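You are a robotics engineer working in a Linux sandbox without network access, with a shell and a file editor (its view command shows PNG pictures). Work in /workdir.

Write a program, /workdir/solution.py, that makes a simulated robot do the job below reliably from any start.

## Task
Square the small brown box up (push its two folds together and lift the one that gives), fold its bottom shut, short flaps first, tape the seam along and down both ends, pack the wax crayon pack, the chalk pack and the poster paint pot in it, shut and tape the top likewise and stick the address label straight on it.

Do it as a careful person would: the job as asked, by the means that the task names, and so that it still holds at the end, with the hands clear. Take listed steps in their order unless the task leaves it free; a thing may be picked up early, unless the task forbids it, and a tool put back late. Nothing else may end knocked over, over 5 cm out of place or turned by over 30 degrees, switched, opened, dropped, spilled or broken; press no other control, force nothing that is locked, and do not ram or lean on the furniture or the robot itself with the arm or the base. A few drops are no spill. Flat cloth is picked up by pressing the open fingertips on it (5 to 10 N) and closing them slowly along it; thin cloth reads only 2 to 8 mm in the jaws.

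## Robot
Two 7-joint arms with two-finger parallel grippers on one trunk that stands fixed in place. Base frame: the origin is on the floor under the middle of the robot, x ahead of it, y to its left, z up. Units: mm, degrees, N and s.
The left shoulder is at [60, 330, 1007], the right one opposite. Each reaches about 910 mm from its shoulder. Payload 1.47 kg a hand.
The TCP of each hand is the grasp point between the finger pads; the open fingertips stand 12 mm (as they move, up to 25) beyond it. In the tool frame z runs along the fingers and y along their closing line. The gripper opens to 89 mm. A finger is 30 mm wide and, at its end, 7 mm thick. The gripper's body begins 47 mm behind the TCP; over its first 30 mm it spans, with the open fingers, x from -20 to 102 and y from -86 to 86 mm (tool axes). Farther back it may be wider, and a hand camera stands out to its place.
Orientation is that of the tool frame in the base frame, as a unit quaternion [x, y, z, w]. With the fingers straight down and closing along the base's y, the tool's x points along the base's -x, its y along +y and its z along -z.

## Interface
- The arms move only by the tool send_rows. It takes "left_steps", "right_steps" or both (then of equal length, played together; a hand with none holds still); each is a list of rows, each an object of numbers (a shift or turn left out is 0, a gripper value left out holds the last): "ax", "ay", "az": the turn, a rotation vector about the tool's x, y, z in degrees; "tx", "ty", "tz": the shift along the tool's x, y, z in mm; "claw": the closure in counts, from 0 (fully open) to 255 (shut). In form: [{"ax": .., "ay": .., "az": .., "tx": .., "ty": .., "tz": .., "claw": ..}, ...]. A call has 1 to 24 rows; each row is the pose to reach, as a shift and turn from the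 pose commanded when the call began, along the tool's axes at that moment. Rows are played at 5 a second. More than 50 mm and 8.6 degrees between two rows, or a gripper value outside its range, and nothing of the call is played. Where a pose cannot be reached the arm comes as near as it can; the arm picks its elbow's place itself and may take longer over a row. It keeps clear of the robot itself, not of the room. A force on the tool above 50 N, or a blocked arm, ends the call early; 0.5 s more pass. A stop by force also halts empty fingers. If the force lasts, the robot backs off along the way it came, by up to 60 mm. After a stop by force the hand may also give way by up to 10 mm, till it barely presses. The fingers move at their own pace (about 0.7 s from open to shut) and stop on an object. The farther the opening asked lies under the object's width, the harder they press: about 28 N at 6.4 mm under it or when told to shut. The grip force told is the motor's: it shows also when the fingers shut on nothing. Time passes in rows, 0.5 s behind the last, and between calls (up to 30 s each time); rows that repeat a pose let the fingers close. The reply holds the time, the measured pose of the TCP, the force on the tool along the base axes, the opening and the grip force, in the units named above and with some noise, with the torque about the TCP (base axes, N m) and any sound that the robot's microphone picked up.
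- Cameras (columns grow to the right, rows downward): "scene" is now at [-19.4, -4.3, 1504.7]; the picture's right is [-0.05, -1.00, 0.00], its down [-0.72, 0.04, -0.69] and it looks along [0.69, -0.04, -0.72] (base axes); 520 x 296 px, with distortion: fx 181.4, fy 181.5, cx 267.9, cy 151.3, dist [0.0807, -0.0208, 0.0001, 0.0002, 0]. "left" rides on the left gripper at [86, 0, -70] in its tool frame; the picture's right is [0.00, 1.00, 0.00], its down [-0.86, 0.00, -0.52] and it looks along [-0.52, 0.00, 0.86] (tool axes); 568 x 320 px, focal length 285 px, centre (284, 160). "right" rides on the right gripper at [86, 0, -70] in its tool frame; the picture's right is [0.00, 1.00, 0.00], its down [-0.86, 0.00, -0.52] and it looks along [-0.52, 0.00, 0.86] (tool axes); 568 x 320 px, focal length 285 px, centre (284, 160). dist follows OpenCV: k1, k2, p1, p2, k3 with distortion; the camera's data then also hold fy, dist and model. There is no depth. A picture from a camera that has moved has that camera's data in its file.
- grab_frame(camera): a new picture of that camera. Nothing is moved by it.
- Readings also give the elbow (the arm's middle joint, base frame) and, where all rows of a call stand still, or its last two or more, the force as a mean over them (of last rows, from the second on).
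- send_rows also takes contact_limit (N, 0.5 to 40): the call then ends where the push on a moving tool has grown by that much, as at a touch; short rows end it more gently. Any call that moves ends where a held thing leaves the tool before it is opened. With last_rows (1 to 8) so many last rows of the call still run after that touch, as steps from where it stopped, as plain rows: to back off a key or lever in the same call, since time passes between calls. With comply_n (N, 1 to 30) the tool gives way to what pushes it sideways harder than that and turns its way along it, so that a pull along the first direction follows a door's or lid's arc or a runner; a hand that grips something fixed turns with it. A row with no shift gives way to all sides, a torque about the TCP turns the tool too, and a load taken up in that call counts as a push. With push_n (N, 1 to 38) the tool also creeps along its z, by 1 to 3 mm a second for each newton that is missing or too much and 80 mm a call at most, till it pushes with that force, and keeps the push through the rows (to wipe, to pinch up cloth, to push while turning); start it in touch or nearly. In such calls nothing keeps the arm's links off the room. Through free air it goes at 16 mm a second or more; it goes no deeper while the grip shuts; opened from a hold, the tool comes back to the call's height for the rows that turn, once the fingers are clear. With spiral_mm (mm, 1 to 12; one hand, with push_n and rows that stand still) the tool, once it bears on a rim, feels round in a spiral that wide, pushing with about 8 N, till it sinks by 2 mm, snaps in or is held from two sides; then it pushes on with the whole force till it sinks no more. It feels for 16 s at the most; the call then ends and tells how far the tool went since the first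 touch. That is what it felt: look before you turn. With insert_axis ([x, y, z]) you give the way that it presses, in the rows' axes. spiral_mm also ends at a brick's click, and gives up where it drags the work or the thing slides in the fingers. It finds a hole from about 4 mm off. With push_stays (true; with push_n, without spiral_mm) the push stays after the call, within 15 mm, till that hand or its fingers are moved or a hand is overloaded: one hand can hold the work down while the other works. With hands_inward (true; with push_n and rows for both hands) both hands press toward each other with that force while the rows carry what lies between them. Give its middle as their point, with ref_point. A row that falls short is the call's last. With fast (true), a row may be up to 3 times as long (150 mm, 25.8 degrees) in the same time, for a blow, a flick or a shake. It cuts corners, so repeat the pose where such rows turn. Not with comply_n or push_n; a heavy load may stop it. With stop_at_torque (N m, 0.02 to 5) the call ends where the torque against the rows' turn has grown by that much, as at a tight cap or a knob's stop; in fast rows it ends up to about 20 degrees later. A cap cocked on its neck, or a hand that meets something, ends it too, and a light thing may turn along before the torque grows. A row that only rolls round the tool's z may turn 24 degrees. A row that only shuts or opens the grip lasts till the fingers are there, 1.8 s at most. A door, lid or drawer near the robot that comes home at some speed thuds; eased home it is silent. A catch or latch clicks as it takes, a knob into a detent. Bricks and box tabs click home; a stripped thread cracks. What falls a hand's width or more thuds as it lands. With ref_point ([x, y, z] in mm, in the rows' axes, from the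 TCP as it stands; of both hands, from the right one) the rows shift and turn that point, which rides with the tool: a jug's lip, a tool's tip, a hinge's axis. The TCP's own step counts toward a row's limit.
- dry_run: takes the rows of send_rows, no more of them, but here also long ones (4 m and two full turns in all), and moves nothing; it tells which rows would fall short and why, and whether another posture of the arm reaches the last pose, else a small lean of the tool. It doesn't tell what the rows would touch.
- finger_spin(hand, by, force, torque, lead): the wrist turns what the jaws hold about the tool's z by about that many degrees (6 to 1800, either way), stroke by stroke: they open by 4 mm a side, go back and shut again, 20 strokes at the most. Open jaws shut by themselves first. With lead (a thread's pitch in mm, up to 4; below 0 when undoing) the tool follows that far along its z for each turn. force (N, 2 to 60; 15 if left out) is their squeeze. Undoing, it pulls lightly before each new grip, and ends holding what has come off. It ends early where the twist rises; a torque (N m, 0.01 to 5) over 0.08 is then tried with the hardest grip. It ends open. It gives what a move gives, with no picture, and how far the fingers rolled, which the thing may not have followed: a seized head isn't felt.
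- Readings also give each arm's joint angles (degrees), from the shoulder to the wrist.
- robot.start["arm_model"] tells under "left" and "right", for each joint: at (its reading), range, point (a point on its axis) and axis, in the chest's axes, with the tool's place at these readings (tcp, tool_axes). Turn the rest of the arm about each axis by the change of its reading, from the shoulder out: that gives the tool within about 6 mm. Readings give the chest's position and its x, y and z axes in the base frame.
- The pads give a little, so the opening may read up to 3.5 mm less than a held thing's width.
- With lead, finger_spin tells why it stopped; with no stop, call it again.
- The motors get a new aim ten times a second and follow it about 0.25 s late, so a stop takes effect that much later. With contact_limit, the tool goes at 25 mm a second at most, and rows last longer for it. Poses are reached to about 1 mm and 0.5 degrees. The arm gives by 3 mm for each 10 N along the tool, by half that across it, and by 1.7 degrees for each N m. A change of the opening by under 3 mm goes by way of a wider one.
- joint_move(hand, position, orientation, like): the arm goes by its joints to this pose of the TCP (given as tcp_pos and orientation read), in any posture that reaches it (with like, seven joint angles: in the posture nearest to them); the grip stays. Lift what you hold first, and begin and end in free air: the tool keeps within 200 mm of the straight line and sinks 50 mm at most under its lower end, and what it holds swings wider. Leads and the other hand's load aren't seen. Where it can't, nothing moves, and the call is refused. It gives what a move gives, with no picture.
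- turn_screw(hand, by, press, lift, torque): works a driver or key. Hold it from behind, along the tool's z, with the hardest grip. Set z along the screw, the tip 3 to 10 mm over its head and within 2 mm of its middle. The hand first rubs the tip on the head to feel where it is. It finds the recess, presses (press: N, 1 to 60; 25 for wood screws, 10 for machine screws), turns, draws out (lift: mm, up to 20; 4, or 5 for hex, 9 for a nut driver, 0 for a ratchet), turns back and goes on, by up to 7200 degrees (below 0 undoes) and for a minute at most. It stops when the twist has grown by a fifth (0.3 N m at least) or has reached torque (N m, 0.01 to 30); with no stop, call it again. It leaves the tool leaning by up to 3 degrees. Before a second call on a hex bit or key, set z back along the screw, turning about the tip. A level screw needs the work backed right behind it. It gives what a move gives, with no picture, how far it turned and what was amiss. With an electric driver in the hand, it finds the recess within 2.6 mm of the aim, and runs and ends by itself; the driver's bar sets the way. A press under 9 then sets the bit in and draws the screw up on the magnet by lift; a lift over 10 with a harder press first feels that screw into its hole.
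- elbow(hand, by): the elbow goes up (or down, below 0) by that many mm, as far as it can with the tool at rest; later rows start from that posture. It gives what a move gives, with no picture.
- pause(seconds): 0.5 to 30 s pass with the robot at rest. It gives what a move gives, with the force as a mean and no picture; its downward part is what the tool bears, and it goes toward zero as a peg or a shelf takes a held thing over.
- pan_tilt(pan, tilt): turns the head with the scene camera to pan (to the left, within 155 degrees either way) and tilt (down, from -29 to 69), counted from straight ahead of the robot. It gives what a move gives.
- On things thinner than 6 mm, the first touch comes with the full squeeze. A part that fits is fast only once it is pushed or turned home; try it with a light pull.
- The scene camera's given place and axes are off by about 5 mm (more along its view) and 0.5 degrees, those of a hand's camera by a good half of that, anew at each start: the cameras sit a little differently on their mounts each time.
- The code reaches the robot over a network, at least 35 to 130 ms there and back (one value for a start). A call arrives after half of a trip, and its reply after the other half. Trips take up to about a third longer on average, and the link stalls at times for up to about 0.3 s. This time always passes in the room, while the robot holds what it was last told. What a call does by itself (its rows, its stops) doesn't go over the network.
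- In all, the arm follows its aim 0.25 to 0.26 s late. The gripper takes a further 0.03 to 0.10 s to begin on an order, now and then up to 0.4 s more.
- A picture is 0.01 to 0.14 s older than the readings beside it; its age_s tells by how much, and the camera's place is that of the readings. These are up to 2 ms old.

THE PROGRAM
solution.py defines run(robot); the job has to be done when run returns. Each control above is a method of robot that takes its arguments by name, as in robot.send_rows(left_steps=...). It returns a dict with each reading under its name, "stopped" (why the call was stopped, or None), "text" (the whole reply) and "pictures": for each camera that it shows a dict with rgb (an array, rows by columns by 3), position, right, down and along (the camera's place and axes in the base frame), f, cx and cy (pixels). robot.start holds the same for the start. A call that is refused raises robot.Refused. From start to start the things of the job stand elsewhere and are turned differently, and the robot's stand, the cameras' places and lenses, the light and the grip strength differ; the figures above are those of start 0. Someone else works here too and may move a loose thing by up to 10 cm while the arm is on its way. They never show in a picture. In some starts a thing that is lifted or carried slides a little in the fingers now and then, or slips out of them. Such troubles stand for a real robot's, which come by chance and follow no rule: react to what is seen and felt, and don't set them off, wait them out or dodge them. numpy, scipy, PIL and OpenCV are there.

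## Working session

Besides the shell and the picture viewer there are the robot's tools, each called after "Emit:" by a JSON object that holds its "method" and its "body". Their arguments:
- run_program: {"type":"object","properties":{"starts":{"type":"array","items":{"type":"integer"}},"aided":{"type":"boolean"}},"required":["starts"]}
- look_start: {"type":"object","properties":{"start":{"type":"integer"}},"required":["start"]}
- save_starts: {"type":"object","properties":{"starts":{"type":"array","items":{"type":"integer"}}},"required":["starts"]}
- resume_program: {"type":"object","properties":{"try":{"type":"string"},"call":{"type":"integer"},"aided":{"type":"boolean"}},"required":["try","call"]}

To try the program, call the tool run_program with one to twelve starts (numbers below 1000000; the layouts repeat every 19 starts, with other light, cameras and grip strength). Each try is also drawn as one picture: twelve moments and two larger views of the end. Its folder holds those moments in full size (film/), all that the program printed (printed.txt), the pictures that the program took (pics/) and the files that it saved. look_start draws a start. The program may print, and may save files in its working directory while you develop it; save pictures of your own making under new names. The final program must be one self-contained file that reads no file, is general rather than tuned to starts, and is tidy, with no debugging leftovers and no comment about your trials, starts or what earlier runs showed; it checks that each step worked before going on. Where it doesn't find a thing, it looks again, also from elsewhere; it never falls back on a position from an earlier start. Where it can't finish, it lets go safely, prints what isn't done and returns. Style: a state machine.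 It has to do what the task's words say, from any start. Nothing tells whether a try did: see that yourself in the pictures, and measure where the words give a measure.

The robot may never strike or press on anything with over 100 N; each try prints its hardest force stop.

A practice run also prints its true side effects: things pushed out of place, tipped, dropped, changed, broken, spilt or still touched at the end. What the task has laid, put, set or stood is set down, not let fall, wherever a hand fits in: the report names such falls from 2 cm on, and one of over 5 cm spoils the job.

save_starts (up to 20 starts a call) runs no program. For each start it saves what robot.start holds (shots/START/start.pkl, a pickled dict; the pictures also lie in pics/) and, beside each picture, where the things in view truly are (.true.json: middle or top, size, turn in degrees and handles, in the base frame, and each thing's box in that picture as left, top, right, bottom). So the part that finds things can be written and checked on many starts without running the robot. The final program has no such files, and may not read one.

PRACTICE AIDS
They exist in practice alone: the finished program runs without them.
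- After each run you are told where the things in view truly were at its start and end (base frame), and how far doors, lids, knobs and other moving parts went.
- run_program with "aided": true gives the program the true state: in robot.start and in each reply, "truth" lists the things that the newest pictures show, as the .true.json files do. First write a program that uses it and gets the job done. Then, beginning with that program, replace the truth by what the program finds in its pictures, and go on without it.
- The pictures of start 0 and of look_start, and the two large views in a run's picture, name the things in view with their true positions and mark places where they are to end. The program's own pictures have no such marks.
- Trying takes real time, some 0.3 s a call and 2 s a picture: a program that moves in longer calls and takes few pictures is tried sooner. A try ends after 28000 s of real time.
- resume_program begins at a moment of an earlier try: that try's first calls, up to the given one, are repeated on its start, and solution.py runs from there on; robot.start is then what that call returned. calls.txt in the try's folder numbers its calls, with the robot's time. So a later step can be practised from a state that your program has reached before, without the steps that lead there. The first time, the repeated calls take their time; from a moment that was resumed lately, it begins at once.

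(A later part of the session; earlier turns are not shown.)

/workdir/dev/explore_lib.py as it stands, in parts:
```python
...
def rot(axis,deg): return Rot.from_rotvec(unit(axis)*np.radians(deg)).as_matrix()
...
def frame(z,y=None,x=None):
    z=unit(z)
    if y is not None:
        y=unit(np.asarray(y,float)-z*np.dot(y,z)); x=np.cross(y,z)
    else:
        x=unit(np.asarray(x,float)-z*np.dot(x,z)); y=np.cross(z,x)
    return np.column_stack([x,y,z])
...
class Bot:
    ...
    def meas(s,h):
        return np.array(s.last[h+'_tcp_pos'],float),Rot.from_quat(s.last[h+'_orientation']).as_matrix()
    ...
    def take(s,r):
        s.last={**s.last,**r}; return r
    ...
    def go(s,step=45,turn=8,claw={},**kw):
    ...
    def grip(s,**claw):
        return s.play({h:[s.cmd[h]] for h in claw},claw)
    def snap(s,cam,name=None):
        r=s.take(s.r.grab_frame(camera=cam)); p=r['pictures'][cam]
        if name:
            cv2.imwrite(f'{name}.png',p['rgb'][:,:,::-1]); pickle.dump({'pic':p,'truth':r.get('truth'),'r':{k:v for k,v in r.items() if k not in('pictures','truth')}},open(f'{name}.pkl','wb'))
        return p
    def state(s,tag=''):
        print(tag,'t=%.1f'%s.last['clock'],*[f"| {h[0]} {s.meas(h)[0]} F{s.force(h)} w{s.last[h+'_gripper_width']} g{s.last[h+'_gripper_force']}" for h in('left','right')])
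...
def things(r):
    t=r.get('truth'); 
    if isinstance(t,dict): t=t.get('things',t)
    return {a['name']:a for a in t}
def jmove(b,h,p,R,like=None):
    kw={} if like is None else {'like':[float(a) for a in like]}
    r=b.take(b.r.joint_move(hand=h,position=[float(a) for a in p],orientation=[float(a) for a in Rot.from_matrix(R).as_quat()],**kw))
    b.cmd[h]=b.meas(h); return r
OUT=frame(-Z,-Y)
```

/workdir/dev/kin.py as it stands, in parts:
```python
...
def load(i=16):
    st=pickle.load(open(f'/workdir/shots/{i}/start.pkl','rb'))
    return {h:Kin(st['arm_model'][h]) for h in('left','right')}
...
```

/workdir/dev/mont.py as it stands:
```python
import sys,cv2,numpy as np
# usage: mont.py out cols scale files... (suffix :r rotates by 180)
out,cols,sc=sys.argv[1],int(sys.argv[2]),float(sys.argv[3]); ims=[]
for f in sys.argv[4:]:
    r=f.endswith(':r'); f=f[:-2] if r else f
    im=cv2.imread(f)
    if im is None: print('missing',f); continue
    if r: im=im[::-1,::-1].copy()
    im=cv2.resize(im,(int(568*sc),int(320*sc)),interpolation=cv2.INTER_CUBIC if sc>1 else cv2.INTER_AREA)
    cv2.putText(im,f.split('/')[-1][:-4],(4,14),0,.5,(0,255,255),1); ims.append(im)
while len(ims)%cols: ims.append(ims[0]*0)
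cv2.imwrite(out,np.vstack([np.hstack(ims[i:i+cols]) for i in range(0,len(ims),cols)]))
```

Emit:
{"method": "run_program", "body": {"starts": [16], "aided": true}}

```text
start 16: the program ran to its end; ended at 32 s after 23 calls; force stops 0; side effects: none; picture: runs/004_start16/film.png
truly, at the start (base frame, mm): small brown box middle [673.0, -185.0, 734.0], turned -90.0 degrees; wax crayon pack middle [598.0, 2.0, 741.0], turned -87.0 degrees; small brown box inside top [628.0, -185.0, 810.0], turned -90.0 degrees; chalk pack middle [593.0, 90.0, 748.0], turned -94.0 degrees; poster paint pot middle [687.0, 173.0, 758.0], turned -54.0 degrees; address label middle [803.0, 40.0, 805.0], turned -90.0 degrees; small brown box front bottom flap middle [584.0, -185.0, 734.0], turned to 0.0 degrees (shut 90.0, open 0.0); small brown box left bottom flap middle [588.0, -150.0, 740.0], turned to 0.0 degrees (shut 90.0, open 0.0); small brown box back bottom flap middle [584.0, -335.0, 743.0], turned to 0.0 degrees (shut 90.0, open 0.0); small brown box left wall middle [673.0, -150.0, 740.0], turned to 2.0 degrees (shut 90.0, open 0.0); label feeder middle [804.0, 40.0, 767.0], turned -90.0 degrees; small brown box back wall middle [673.0, -335.0, 743.0], turned to 178.0 degrees (shut 90.0, open 0.0)
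truly, at the end (base frame, mm): small brown box middle [673.0, -185.0, 734.0], turned -90.0 degrees; wax crayon pack middle [598.0, 2.0, 741.0], turned -87.0 degrees; small brown box inside top [628.0, -185.0, 810.0], turned -90.0 degrees; chalk pack middle [593.0, 90.0, 748.0], turned -94.0 degrees; poster paint pot middle [687.0, 173.0, 758.0], turned -54.0 degrees; address label middle [803.0, 40.0, 805.0], turned -90.0 degrees; small brown box back wall middle [673.0, -335.0, 743.0], turned to 178.0 degrees (shut 90.0, open 0.0); small brown box back bottom flap middle [584.0, -335.0, 743.0], turned to 0.0 degrees (shut 90.0, open 0.0); small brown box front bottom flap middle [584.0, -185.0, 734.0], turned to 0.0 degrees (shut 90.0, open 0.0); small brown box left wall middle [673.0, -150.0, 740.0], turned to 2.0 degrees (shut 90.0, open 0.0); small brown box left bottom flap middle [588.0, -150.0, 740.0], turned to 0.0 degrees (shut 90.0, open 0.0); small brown box back top flap middle [762.0, -335.0, 743.0], turned to 0.0 degrees (shut 90.0, open 0.0); small brown box front top flap middle [762.0, -185.0, 734.0], turned to 0.0 degrees (shut 90.0, open 0.0); small brown box left top flap middle [758.0, -150.0, 740.0], turned to 0.0 degrees (shut 90.0, open 0.0); red tape gun middle [705.0, -560.0, 759.0], turned 9.0 degrees; label feeder middle [804.0, 40.0, 767.0], turned -90.0 degrees
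truly, parts that move: small brown box front bottom flap turns from 90 (shut) to 0 (open) degrees: 0 at the start, 0 to 0 on the way, 0 at the end; small brown box left bottom flap turns from 90 (shut) to 0 (open) degrees: 0 at the start, 0 to 0 on the way, 0 at the end; small brown box back bottom flap turns from 90 (shut) to 0 (open) degrees: 0 at the start, 0 to 0 on the way, 0 at the end; small brown box left wall turns from 90 (shut) to 0 (open) degrees: 2 at the start, 2 to 2 on the way, 2 at the end; small brown box back wall turns from 90 (shut) to 0 (open) degrees: 178 at the start, 178 to 178 on the way, 178 at the end; small brown box back top flap turns from 90 (shut) to 0 (open) degrees: 0 at the start, 0 to 0 on the way, 0 at the end; small brown box front top flap turns from 90 (shut) to 0 (open) degrees: 0 at the start, 0 to 0 on the way, 0 at the end; small brown box right wall turns from 90 (shut) to 0 (open) degrees: 2 at the start, 2 to 2 on the way, 2 at the end
 1006.8]
chest axes: [[1.0, 0.0, 0.0001], [0.0, 1.0, 0.0], [-0.0001, 0.0, 1.0]]
head pan, tilt: [-2.4, 46.6]
clock: 6.9
left_tcp_pos: [449.4, 400.0, 1079.8]
left_orientation: [1.0, 0.0, 0.001, 0.0]
left_contact_force: [-0.3, 0.9, -0.3]
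left_torque: [0.01, -0.03, 0.0]
left_gripper_width: 88.8
left_gripper_force: 0.0
left_joint angles: [-8.1, -16.1, -1.7, 115.1, -0.5, 81.0, -9.7]
left_elbow: [28.8, 326.0, 1300.8]
right_tcp_pos: [500.3, -400.0, 1049.9]
right_orientation: [1.0, -0.003, 0.001, 0.0]
right_contact_force: [-0.5, 0.2, 0.5]
right_torque: [0.02, 0.03, 0.0]
right_gripper_width: 89.3
right_gripper_force: 0.0
right_joint angles: [-8.9, -6.6, -0.1, 110.6, 0.0, 76.0, -8.7]
right_elbow: [79.2, -334.3, 1304.5]
chest position: [-0.2, 0.1, 1006.8]
chest axes: [[1.0, 0.0, 0.0], [0.0, 1.0, 0.0], [0.0, 0.0, 1.0]]
head pan, tilt: [-2.4, 46.6]
g1 t=8.9 | l [ 449.4  399.9 1079.8] F[-0.7 -0.3 -0.2] w88.8 g0.2 | r [ 671.6 -547.6  951.6] F[ 0.2 -0.1  0.5] w89.3 g0.1
[-19.2, 18.5, -2.2, 106.7, 25.3, 28.0, -41.3]
g2 t=11.3 | l [ 449.8  400.3 1080. ] F[0.2 0.9 0. ] w88.8 g0.1 | r [ 763.2 -547.2  837. ] F[-0.4 -0.2 -0.4] w89.3 g0.1
[-17.8, 44.0, -0.1, 86.4, 25.7, 21.9, -39.9]
g3 t=12.8 | l [ 449.8  400.4 1079.9] F[-1.  -0.1  0.5] w88.8 g0.0 | r [ 795.  -551.6  841.2] F[0.  0.6 0.3] w89.3 g0.0
[-15.9, 65.2, -7.6, 40.9, 16.2, 61.8, -23.3]
g4 t=14.9 | l [ 450.1  400.3 1079.9] F[ 0.9 -0.4  1.1] w88.8 g0.0 | r [ 764.4 -502.3  813.6] F[ 0.6  0.2 -1.4] w89.3 g0.1
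[29.2, 60.7, -48.0, 100.7, 6.9, -7.8, -1.1]
g5 t=18.4 | l [ 450.1  400.  1079.9] F[ 0.4  0.5 -1.1] w88.8 g0.0 | r [ 764.5 -594.   812.7] F[-0.2 -0.4  0.3] w89.3 g0.0
[-58.6, 74.1, 51.9, 63.0, 5.7, 44.5, -38.7]
g6 t=21.1 | l [ 450.1  400.1 1079.9] F[-0.5  0.1  0.8] w88.8 g0.1 | r [ 774.  -602.6  819.8] F[-0.7  0.2  0.6] w89.3 g0.1
[-37.4, 82.3, 32.8, 21.6, 7.9, 72.0, 27.1]
g7 t=22.9 | l [ 450.3  400.1 1079.8] F[-0.2 -0.5  0. ] w88.8 g0.2 | r [ 669.  -649.7  841.2] F[0.2 1.1 0.5] w89.3 g0.1
[-50.7, 68.1, 30.4, 42.5, 8.5, 81.2, 56.4]
g8 t=26.5 | l [ 450.1  400.  1079.9] F[-0.3  0.2  0.1] w88.8 g0.0 | r [ 602.6 -560.4  845.4] F[0.2 0.2 1.2] w89.3 g0.1
[-71.7, 29.0, 45.2, 125.0, -20.7, 7.5, -15.5]
g9 t=28.7 | l [ 449.9  400.  1080.3] F[ 0.  -0.1  0.1] w88.8 g0.0 | r [ 683.1 -462.5  833.4] F[-0.5 -1.   1.1] w89.3 g0.0
[49.5, 55.7, -65.3, 115.0, -48.9, 1.8, 47.5]
b1 t=31.7 | l [ 450.   400.  1080.1] F[-0.2  0.  -0.3] w88.8 g0.1 | r [ 635.3 -261.   993. ] F[-0.3 -0.4  0. ] w89.3 g0.0
[39.5, 2.2, -32.3, 123.0, -6.5, 24.2, 12.6]
```

```bash
cd /workdir; d=$(ls -d runs/* | tail -1); cd $d; grep -v '^chest\|^head' printed.txt | cut -c1-200 | tail -45; python3 ../../dev/mont.py /workdir/m.png 3 1.2 g?.png
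```

```text
right_tcp_pos: [408.6, -217.4, 1074.3]
right_orientation: [0.001, 1.0, 0.0, 0.0]
right_contact_force: [-0.7, 0.0, 0.0]
right_torque: [-0.02, -0.04, 0.0]
right_gripper_width: 89.3
right_gripper_force: 0.1
right_joint angles: [78.3, -34.5, -44.5, 119.7, -23.4, 86.7, -139.2]
right_elbow: [70.5, -471.3, 1271.4]
clock: 6.9
left_tcp_pos: [449.4, 400.0, 1079.8]
left_orientation: [1.0, 0.0, 0.001, 0.0]
left_contact_force: [-0.3, 0.9, -0.3]
left_torque: [0.01, -0.03, 0.0]
left_gripper_width: 88.8
left_gripper_force: 0.0
left_joint angles: [-8.1, -16.1, -1.7, 115.1, -0.5, 81.0, -9.7]
left_elbow: [28.8, 326.0, 1300.8]
right_tcp_pos: [500.3, -400.0, 1049.9]
right_orientation: [1.0, -0.003, 0.001, 0.0]
right_contact_force: [-0.5, 0.2, 0.5]
right_torque: [0.02, 0.03, 0.0]
right_gripper_width: 89.3
right_gripper_force: 0.0
right_joint angles: [-8.9, -6.6, -0.1, 110.6, 0.0, 76.0, -8.7]
right_elbow: [79.2, -334.3, 1304.5]
g1 t=8.9 | l [ 449.4  399.9 1079.8] F[-0.7 -0.3 -0.2] w88.8 g0.2 | r [ 671.6 -547.6  951.6] F[ 0.2 -0.1  0.5] w89.3 g0.1
[-19.2, 18.5, -2.2, 106.7, 25.3, 28.0, -41.3]
g2 t=11.3 | l [ 449.8  400.3 1080. ] F[0.2 0.9 0. ] w88.8 g0.1 | r [ 763.2 -547.2  837. ] F[-0.4 -0.2 -0.4] w89.3 g0.1
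[-17.8, 44.0, -0.1, 86.4, 25.7, 21.9, -39.9]
g3 t=12.8 | l [ 449.8  400.4 1079.9] F[-1.  -0.1  0.5] w88.8 g0.0 | r [ 795.  -551.6  841.2] F[0.  0.6 0.3] w89.3 g0.0
[-15.9, 65.2, -7.6, 40.9, 16.2, 61.8, -23.3]
g4 t=14.9 | l [ 450.1  400.3 1079.9] F[ 0.9 -0.4  1.1] w88.8 g0.0 | r [ 764.4 -502.3  813.6] F[ 0.6  0.2 -1.4] w89.3 g0.1
[29.2, 60.7, -48.0, 100.7, 6.9, -7.8, -1.1]
g5 t=18.4 | l [ 450.1  400.  1079.9] F[ 0.4  0.5 -1.1] w88.8 g0.0 | r [ 764.5 -594.   812.7] F[-0.2 -0.4  0.3] w89.3 g0.0
[-58.6, 74.1, 51.9, 63.0, 5.7, 44.5, -38.7]
g6 t=21.1 | l [ 450.1  400.1 1079.9] F[-0.5  0.1  0.8] w88.8 g0.1 | r [ 774.  -602.6  819.8] F[-0.7  0.2  0.6] w89.3 g0.1
[-37.4, 82.3, 32.8, 21.6, 7.9, 72.0, 27.1]
g7 t=22.9 | l [ 450.3  400.1 1079.8] F[-0.2 -0.5  0. ] w88.8 g0.2 | r [ 669.  -649.7  841.2] F[0.2 1.1 0.5] w89.3 g0.1
[-50.7, 68.1, 30.4, 42.5, 8.5, 81.2, 56.4]
g8 t=26.5 | l [ 450.1  400.  1079.9] F[-0.3  0.2  0.1] w88.8 g0.0 | r [ 602.6 -560.4  845.4] F[0.2 0.2 1.2] w89.3 g0.1
[-71.7, 29.0, 45.2, 125.0, -20.7, 7.5, -15.5]
g9 t=28.7 | l [ 449.9  400.  1080.3] F[ 0.  -0.1  0.1] w88.8 g0.0 | r [ 683.1 -462.5  833.4] F[-0.5 -1.   1.1] w89.3 g0.0
[49.5, 55.7, -65.3, 115.0, -48.9, 1.8, 47.5]
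b1 t=31.7 | l [ 450.   400.  1080.1] F[-0.2  0.  -0.3] w88.8 g0.1 | r [ 635.3 -261.   993. ] F[-0.3 -0.4  0. ] w89.3 g0.0
[39.5, 2.2, -32.3, 123.0, -6.5, 24.2, 12.6]
```

View /workdir/m.png

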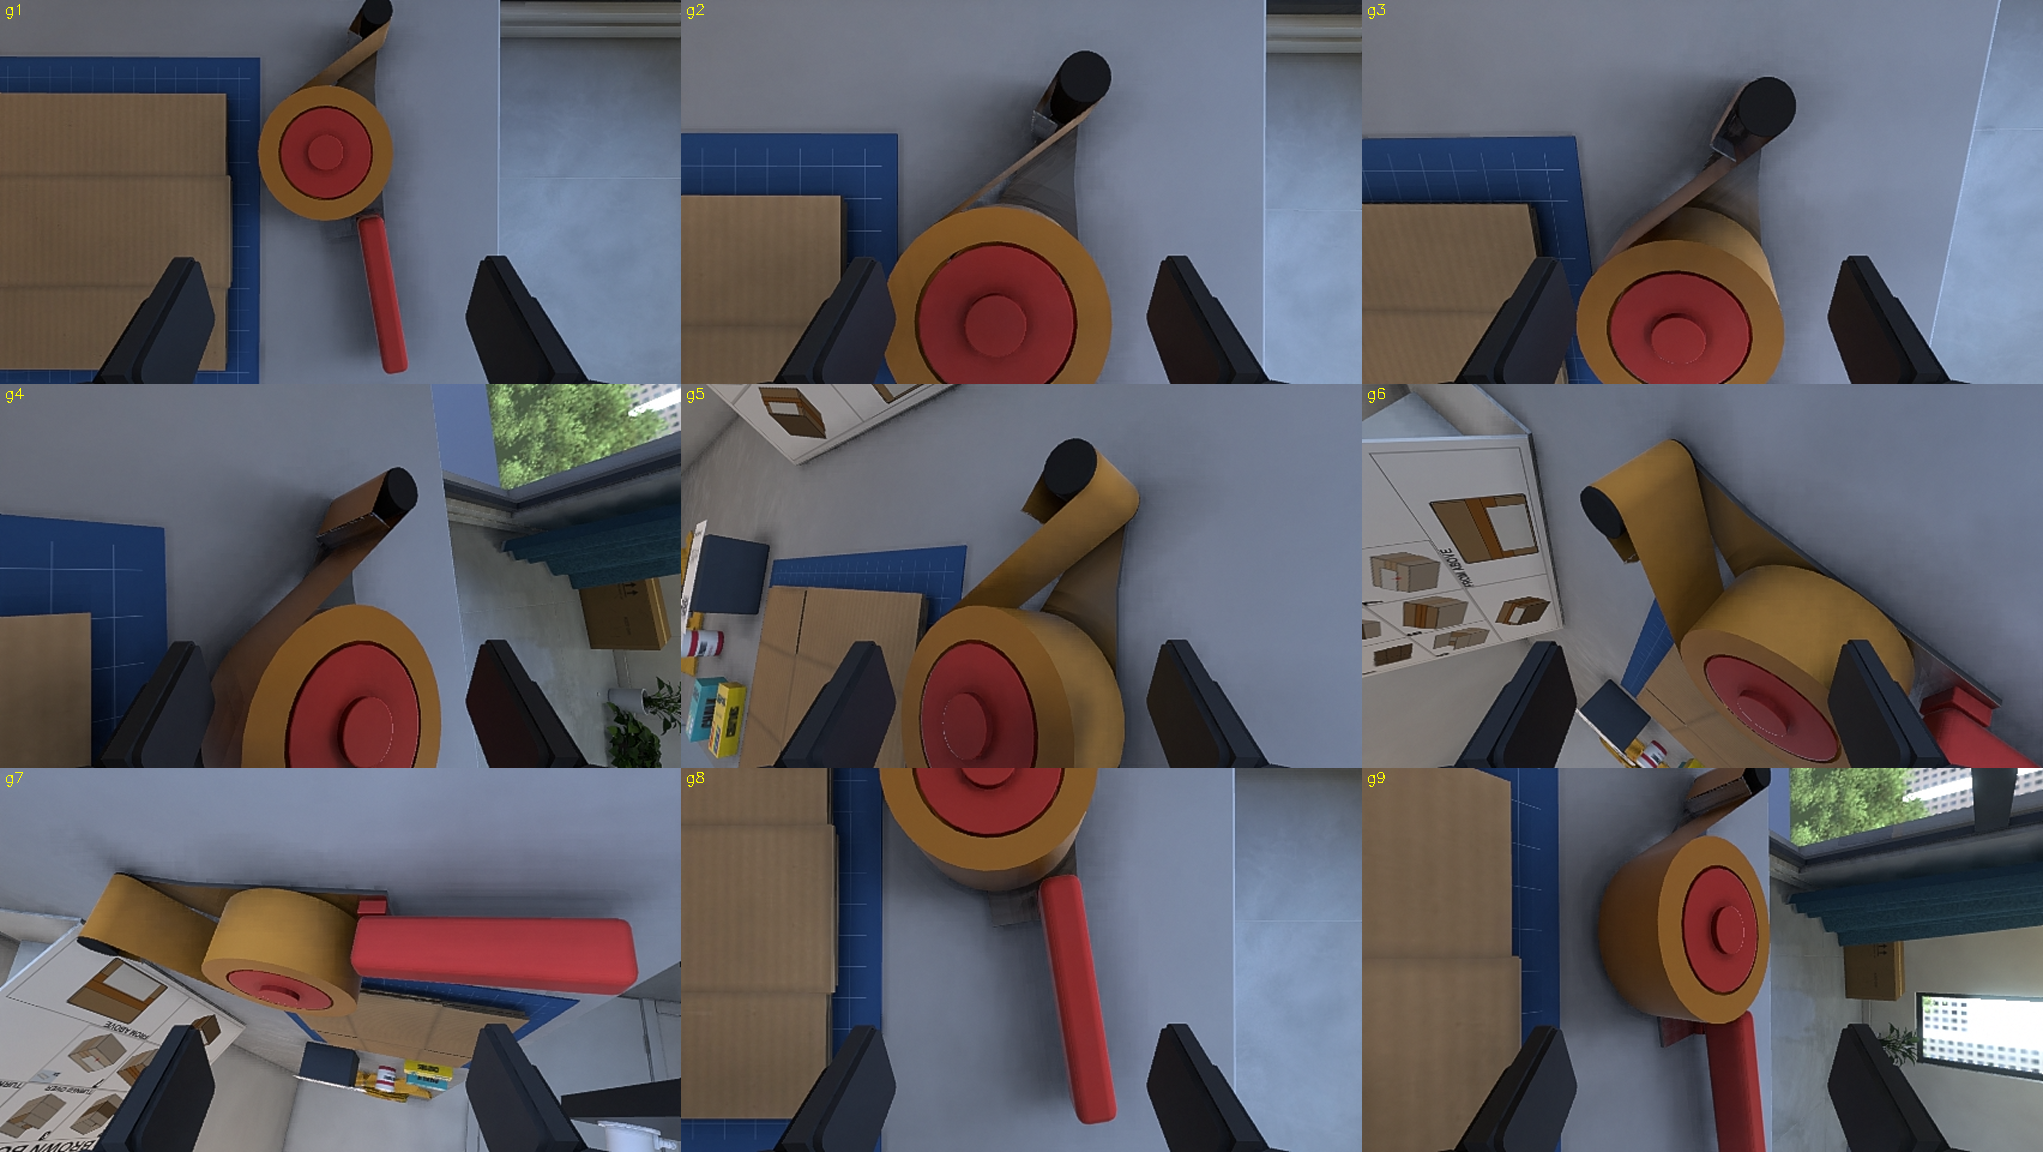

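```bash
cd /workdir/runs/004_start16; cat > /workdir/dev/vis.py <<'E'
import numpy as np, cv2, pickle
np.set_printoptions(precision=1,suppress=True,linewidth=160)
def L(n): return pickle.load(open(n+'.pkl','rb'))
def proj(p,P):
    d=np.asarray(P,float)-p['position']; z=d@p['along']
    x,y=(d@p['right'])/z,(d@p['down'])/z
    if 'dist' in p:
        r=x*x+y*y; k=1+p['dist'][0]*r+p['dist'][1]*r*r; x,y=x*k,y*k
    return np.stack([p['cx']+p['f']*x,p['cy']+p['f']*y],-1)
def ray(p,u,v):
    return p['along']+p['right']*(u-p['cx'])/p['f']+p['down']*(v-p['cy'])/p['f']
def onz(p,u,v,z):
    d=ray(p,u,v); return p['position']+d*(z-p['position'][2])/d[2]
def ortho(p,z,x0,x1,y0,y1,s):
    xs=np.arange(x1,x0,-1/s); ys=np.arange(y1,y0,-1/s)
    P=np.stack([*np.meshgrid(xs,ys,indexing='ij'),np.full((len(xs),len(ys)),z)],-1)
    uv=(proj(p,P)-.5).astype(np.float32)
    im=cv2.remap(p['rgb'][:,:,::-1],uv[...,0],uv[...,1],cv2.INTER_CUBIC)
    im=np.clip(im*1.5,0,255).astype(np.uint8)
    st=20 if s<5 else 10
    for x in range(int(np.ceil(x0/st))*st,int(x1),st):
        r=int((x1-x)*s); im[r,::4]=(0,255,0); cv2.putText(im,str(x),(0,r-2),0,.4,(0,255,255))
    for y in range(int(np.ceil(y0/st))*st+st,int(y1),st):
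        c=int((y1-y)*s); im[::4,c]=(0,255,0); cv2.putText(im,str(y),(c,10),0,.35,(0,255,255))
    return im
E
python3 - <<'E'
import sys; sys.path.insert(0,'/workdir/dev')
from vis import *
for n in ['g1','g2','g3','g4','g5','g6','g7','g8','g9']:
    d=L(n); print(n,[(t['centre'],t['yaw'],t['handles']) for t in d['truth'] if 'gun' in t['name']])
a=ortho(L('g1')['pic'],785,540,880,-630,-470,3)
b=ortho(L('g2')['pic'],785,790,875,-620,-535,12)
c=np.clip(cv2.resize(L('g4')['pic']['rgb'][50:170,240:370,::-1],None,fx=5,fy=5,interpolation=cv2.INTER_CUBIC)*2.,0,255).astype(np.uint8)
d=np.clip(cv2.resize(L('g5')['pic']['rgb'][35:119,265:395,::-1],None,fx=5,fy=5,interpolation=cv2.INTER_CUBIC)*2.,0,255).astype(np.uint8)
cv2.imwrite('/workdir/m.png',np.hstack([a,b,np.vstack([c,d])]))
E
```

```text
g1 [([707.0, -551.0, 759.0], 10.0, [[618.0, -585.0, 759.0]])]
g2 [([707.0, -551.0, 759.0], 10.0, [[618.0, -585.0, 759.0]])]
g3 [([707.0, -551.0, 759.0], 10.0, [[618.0, -585.0, 759.0]])]
g4 [([707.0, -551.0, 759.0], 10.0, [[618.0, -585.0, 759.0]])]
g5 [([705.0, -560.0, 759.0], 9.0, [[615.0, -592.0, 759.0]])]
g6 [([705.0, -560.0, 759.0], 9.0, [[615.0, -592.0, 759.0]])]
g7 [([705.0, -560.0, 759.0], 9.0, [[615.0, -592.0, 759.0]])]
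g8 [([705.0, -560.0, 759.0], 9.0, [[615.0, -592.0, 759.0]])]
g9 [([705.0, -560.0, 759.0], 9.0, [[615.0, -592.0, 759.0]])]Traceback (most recent call last):
  File "<stdin>", line 5, in <module>
  File "/workdir/dev/vis.py", line 22, in ortho
    r=int((x1-x)*s); im[r,::4]=(0,255,0); cv2.putText(im,str(x),(0,r-2),0,.4,(0,255,255))
                     ~~^^^^^^^
IndexError: index 1020 is out of bounds for axis 0 with size 1020
```

View /workdir/m.png

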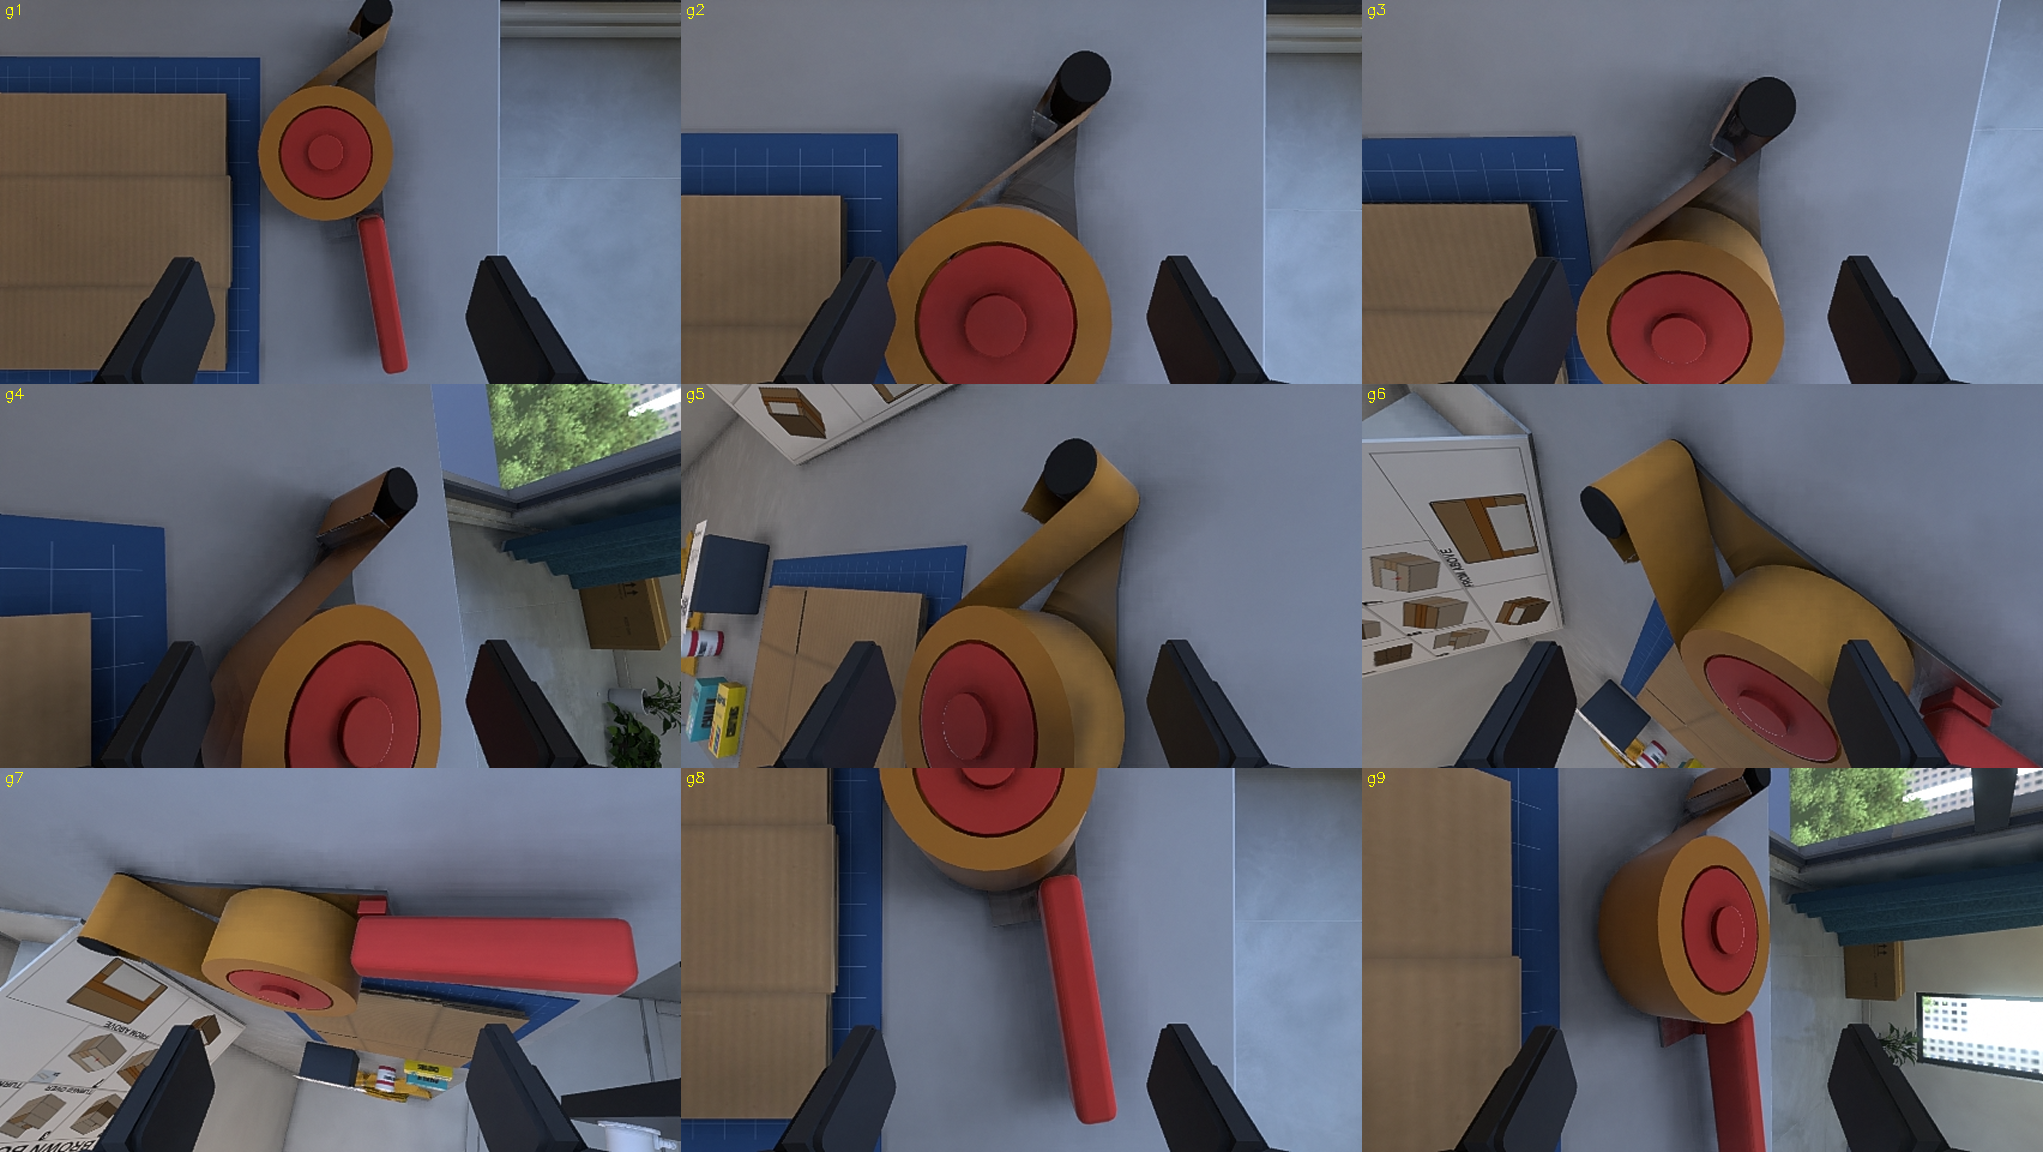

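```bash
cd /workdir/runs/004_start16; sed -i 's/range(int(np.ceil(x0\/st))\*st,int(x1),st)/range(int(np.ceil(x0\/st))*st+st,int(x1),st)/' /workdir/dev/vis.py
python3 - <<'E'
import sys; sys.path.insert(0,'/workdir/dev')
from vis import *
a=ortho(L('g1')['pic'],785,540,880,-630,-470,3)
b=ortho(L('g2')['pic'],785,790,875,-620,-535,12)
c=np.clip(cv2.resize(L('g4')['pic']['rgb'][50:170,240:370,::-1],None,fx=5,fy=5,interpolation=cv2.INTER_CUBIC)*2.,0,255).astype(np.uint8)
d=np.clip(cv2.resize(L('g5')['pic']['rgb'][35:119,265:395,::-1],None,fx=5,fy=5,interpolation=cv2.INTER_CUBIC)*2.,0,255).astype(np.uint8)
cv2.imwrite('/workdir/m.png',np.hstack([a,b,np.vstack([c,d])]))
E
```

```text
(no output)
```

View /workdir/m.png

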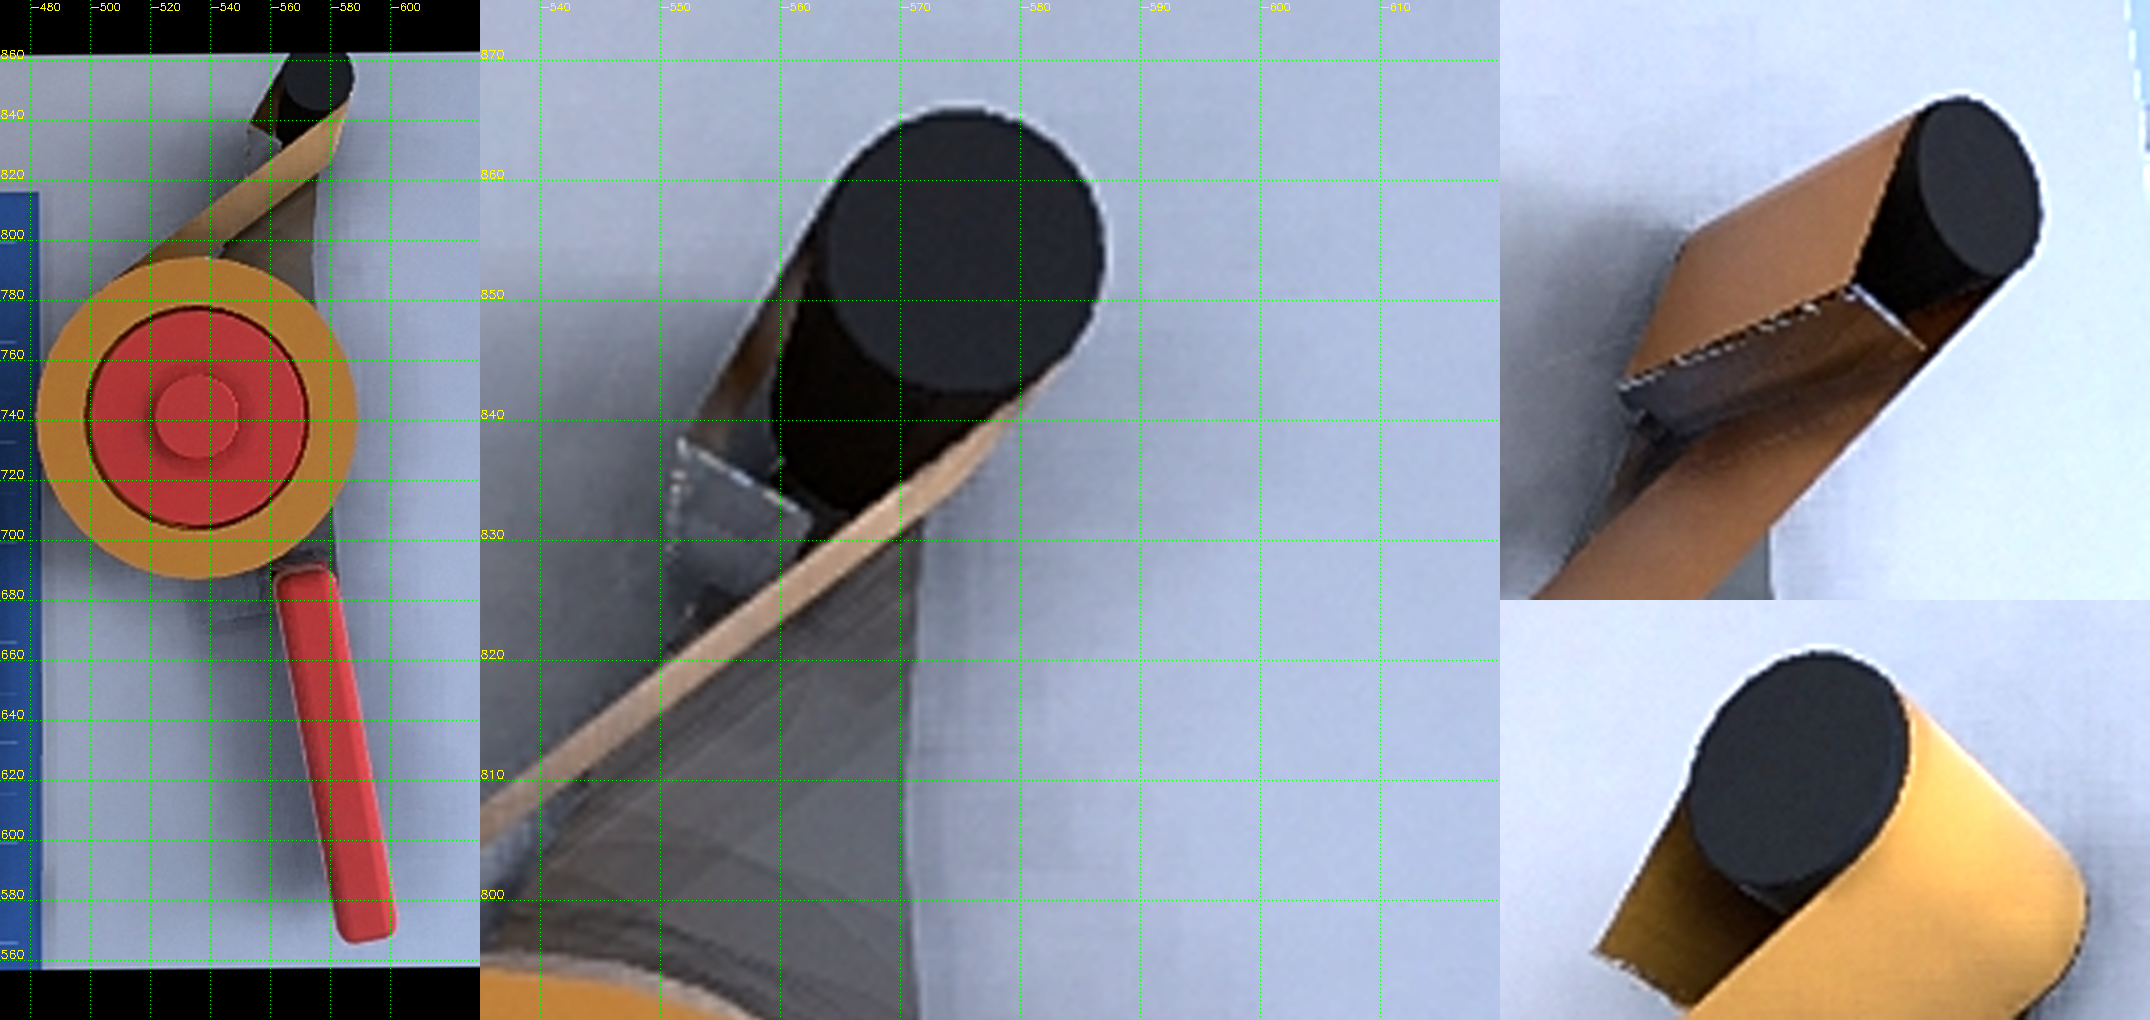

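```bash
cd /workdir; cat >> dev/explore_lib.py <<'E'
def lean(az,tilt,roll=0):
    """fingers down, leaned by tilt toward azimuth az, camera outward, then rolled"""
    return rot(Z,az)@rot(Y,-tilt)@OUT@rot(Z,roll)
def boxstate(r):
    T=things(r); o=[]
    for n,t in T.items():
        if n=='small brown box': o.append(f"box{t['centre']} yaw{t['yaw']} tilt{t['tilt']}")
        elif 'now' in t: o.append(''.join(w[0] for w in n.split()[3:]).replace('f','F',1) if 0 else ' '.join(w[:2] for w in n.split()[3:])+'=%.0f'%t['now'])
    return '; '.join(o)
def tip(p,R,d=25): return (np.asarray(p,float)-R[:,2]*d,R)
E
cat > dev/e3.py <<'E'
def run(robot):
    b=Bot(robot)
    RL=lean(-33,28,-33+0); RR=lean(60,15,60)
    # closing line along y for both
    RL=frame(lean(-33,28)[:,2],y=-Y); RR=frame(lean(30,15)[:,2],y=-Y)
    jmove(b,'left',[550,50,980],RL,[0,0,0,90,0,90,0])
    jmove(b,'right',[600,-460,980],RR,[0,0,0,90,0,90,0])
    b.grip(left=255,right=255)
    b.snap('scene')
    b.go(left=tip([673,-58,780],RL),right=tip([673,-462,780],RR)); b.state()
    b.go(left=tip([673,-58,720],RL),contact_limit=3); b.state('ltouch')
    b.go(right=tip([673,-462,720],RR),contact_limit=3); b.state('rtouch')
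    b.snap('left','l0'); b.snap('right','r0')
    zl=b.meas('left')[0][2]; zr=b.meas('right')[0][2]
    pl=b.cmd['left'][0]+[0,0,2]; pr=b.cmd['right'][0]+[0,0,2]
    b.go(left=(pl,RL),right=(pr,RR)); b.state('up')
    b.go(left=(pl+[0,-10,0],RL)); b.state('lin'); print(boxstate(b.last))
    b.go(right=(pr+[0,40,0],RR),contact_limit=4); b.state('rin'); print(boxstate(b.last))
    p0=b.meas('right')[0]
    for a in [5,10,20,30,45,60,75,90]:
        t=np.radians(a)
        b.go(right=(p0+[0,150*(1-np.cos(t))+3,150*np.sin(t)],RR),step=10); b.state(a)
        if a in(10,45,90): b.snap('scene'); b.snap('right','r%d'%a)
        print(boxstate(b.last))
    b.go(right=(b.cmd['right'][0]+[0,-60,10],RR),step=10); b.state(); print(boxstate(b.last))
    b.go(right=(b.cmd['right'][0]+[0,-100,10],RR),step=10); b.state(); print(boxstate(b.last))
    b.take(robot.pause(seconds=5)); print(boxstate(b.last))
E
cat dev/explore_lib.py dev/e3.py > solution.py
```

```text
(no output)
```

Emit:
{"method": "run_program", "body": {"starts": [16], "aided": true}}

```text
start 16: the program ran to its end; ended at 42 s after 29 calls; force stops 0; side effects: none; picture: runs/005_start16/film.png
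truly, at the start (base frame, mm): small brown box middle [673.0, -185.0, 734.0], turned -90.0 degrees; wax crayon pack middle [598.0, 2.0, 741.0], turned -87.0 degrees; small brown box inside top [628.0, -185.0, 810.0], turned -90.0 degrees; chalk pack middle [593.0, 90.0, 748.0], turned -94.0 degrees; poster paint pot middle [687.0, 173.0, 758.0], turned -54.0 degrees; address label middle [803.0, 40.0, 805.0], turned -90.0 degrees; small brown box front bottom flap middle [584.0, -185.0, 734.0], turned to 0.0 degrees (shut 90.0, open 0.0); small brown box left bottom flap middle [588.0, -150.0, 740.0], turned to 0.0 degrees (shut 90.0, open 0.0); small brown box back bottom flap middle [584.0, -335.0, 743.0], turned to 0.0 degrees (shut 90.0, open 0.0); small brown box left wall middle [673.0, -150.0, 740.0], turned to 2.0 degrees (shut 90.0, open 0.0); label feeder middle [804.0, 40.0, 767.0], turned -90.0 degrees; small brown box back wall middle [673.0, -335.0, 743.0], turned to 178.0 degrees (shut 90.0, open 0.0)
truly, at the end (base frame, mm): small brown box middle [673.0, -194.0, 734.0], turned -90.0 degrees; wax crayon pack middle [598.0, 2.0, 741.0], turned -87.0 degrees; chalk pack middle [593.0, 90.0, 748.0], turned -94.0 degrees; address label middle [803.0, 40.0, 805.0], turned -90.0 degrees; small brown box left wall middle [673.0, -131.0, 794.0], turned to 49.9 degrees (shut 90.0, open 0.0); small brown box left bottom flap middle [589.0, -130.0, 794.0], turned to 0.0 degrees (shut 90.0, open 0.0); small brown box left top flap middle [758.0, -131.0, 794.0], turned to -0.0 degrees (shut 90.0, open 0.0); small brown box front bottom flap middle [584.0, -194.0, 734.0], turned to 0.1 degrees (shut 90.0, open 0.0); small brown box right wall middle [672.0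, -354.0, 792.0], turned to 49.9 degrees (shut 90.0, open 0.0); small brown box front top flap middle [762.0, -195.0, 734.0], turned to 0.1 degrees (shut 90.0, open 0.0); label feeder middle [804.0, 40.0, 767.0], turned -90.0 degrees; small brown box back wall middle [672.0, -291.0, 852.0], turned to 130.1 degrees (shut 90.0, open 0.0); small brown box right bottom flap middle [587.0, -353.0, 792.0], turned to -0.0 degrees (shut 90.0, open 0.0); small brown box right top flap middle [757.0, -354.0, 792.0], turned to -0.0 degrees (shut 90.0, open 0.0); small brown box back bottom flap middle [584.0, -290.0, 852.0], turned to 0.0 degrees (shut 90.0, open 0.0); small brown box back top flap middle [761.0, -291.0, 852.0], turned to 0.0 degrees (shut 90.0, open 0.0)
truly, parts that move: small brown box front bottom flap turns from 90 (shut) to 0 (open) degrees: 0 at the start, 0 to 0.1 on the way, 0.1 at the end; small brown box left bottom flap turns from 90 (shut) to 0 (open) degrees: 0 at the start, 0 to 0 on the way, 0 at the end; small brown box back bottom flap turns from 90 (shut) to 0 (open) degrees: 0 at the start, 0 to 0 on the way, 0 at the end; small brown box left wall turns from 90 (shut) to 0 (open) degrees: 2 at the start, 2 to 111.1 on the way, 49.9 at the end; small brown box back wall turns from 90 (shut) to 0 (open) degrees: 178 at the start, 68.9 to 178 on the way, 130.1 at the end; small brown box left top flap turns from 90 (shut) to 0 (open) degrees: 0 at the start, 0 to 0 on the way, -0 at the end; small brown box front top flap turns from 90 (shut) to 0 (open) degrees: 0 at the start, 0 to 0.1 on the way, 0.1 at the end; small brown box back top flap turns from 90 (shut) to 0 (open) degrees: 0 at the start, 0 to 0 on the way, 0 at the end
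; ba wa=178; ri to fl=-0; le to fl=0; fr bo fl=0; ba bo fl=0; ba to fl=0; fr to fl=0
20 t=24.1 | l [664.6 -54.2 761.3] F[-0.4  5.4  0.2] w0.0 g22.8 | r [ 665.7 -439.8  812.7] F[ 0.4 -5.9  0.7] w0.2 g22.3
box[675.0, -175.0, 749.0] yaw-90.0 tilt8; le wa=2; ri wa=2; le bo fl=0; ba wa=178; ri to fl=-0; le to fl=0; fr bo fl=0; ba bo fl=0; ba to fl=0; fr to fl=0
30 t=25.4 | l [665.2 -52.2 761.4] F[0.6 7.7 2. ] w0.0 g22.5 | r [ 666.5 -432.6  837.9] F[-0.4 -8.6  1.3] w0.2 g22.6
box[676.0, -171.0, 757.0] yaw-90.0 tilt12; le wa=2; ri wa=2; le bo fl=0; ba wa=178; le to fl=0; ri to fl=-0; fr bo fl=0; ba bo fl=0; fr to fl=0; ba to fl=0
45 t=26.8 | l [666.7 -47.1 760.8] F[-1.6 13.   2.4] w0.0 g22.5 | r [ 665.1 -417.   873.7] F[  0.8 -16.6   5.6] w0.2 g22.2
box[676.0, -164.0, 767.0] yaw-91.0 tilt18; le wa=2; ri wa=2; le bo fl=0; ba wa=178; le to fl=0; ri to fl=-0; fr bo fl=0; ba bo fl=0; fr to fl=0; ba to fl=0
60 t=28.9 | l [665.6 -52.  762. ] F[0.6 7.2 0.5] w0.0 g23.2 | r [ 667.1 -357.8  892.1] F[ 0.9 -6.2  7.2] w0.2 g22.7
box[676.0, -177.0, 734.0] yaw-90.0 tilt0; le wa=67; le bo fl=0; ri wa=67; le to fl=-0; ba wa=113; ri to fl=-0; ba bo fl=0; fr bo fl=0; ba to fl=0; fr to fl=0
75 t=30.4 | l [664.7 -55.2 762.7] F[-0.4  5.7  3. ] w0.0 g22.6 | r [ 665.5 -321.1  902.7] F[ 0.9 -3.1  1.6] w0.2 g23.1
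box[674.0, -219.0, 734.0] yaw-90.0 tilt0; le wa=98; ri wa=98; le bo fl=0; le to fl=-0; ba wa=82; ri to fl=-0; ba bo fl=0; ba to fl=0; fr bo fl=0; fr to fl=0
90 t=31.6 | l [665.9 -50.8 760.5] F[-1.4 10.2 -0.2] w0.0 g22.4 | r [ 666.2 -301.2  909. ] F[  0.4 -10.7   1.2] w0.2 g23.2
box[674.0, -239.0, 745.0] yaw-91.0 tilt3; le wa=111; ri wa=111; le bo fl=0; le to fl=-0; ri bo fl=-0; ba wa=69; ri to fl=-0; ba bo fl=0; ba to fl=0; fr bo fl=0; fr to fl=0
 t=33.9 | l [663.7 -57.9 761.2] F[-0.3 -0.2  0.9] w0.0 g23.1 | r [ 664.8 -351.6  919.1] F[ 1.  -1.   0.9] w0.2 g22.8
box[673.0, -194.0, 734.0] yaw-90.0 tilt0; le wa=54; ba wa=126; le bo fl=0; ba bo fl=0; le to fl=-0; ri wa=54; ba to fl=0; ri bo fl=-0; ri to fl=-0; fr bo fl=0; fr to fl=0
 t=36.7 | l [663.7 -57.7 761.2] F[ 0.4 -0.3 -0.8] w0.0 g22.6 | r [ 665.9 -451.4  926.4] F[ 0.1 -0.7 -0.6] w0.2 g22.8
box[673.0, -194.0, 734.0] yaw-90.0 tilt0; le wa=50; le bo fl=0; le to fl=-0; fr bo fl=0; ri wa=50; fr to fl=0; ba wa=130; ri bo fl=-0; ri to fl=-0; ba bo fl=0; ba to fl=0
box[673.0, -194.0, 734.0] yaw-90.0 tilt0; le wa=50; le bo fl=0; le to fl=-0; fr bo fl=0; ri wa=50; fr to fl=0; ba wa=130; ri bo fl=-0; ri to fl=-0; ba bo fl=0; ba to fl=0
```

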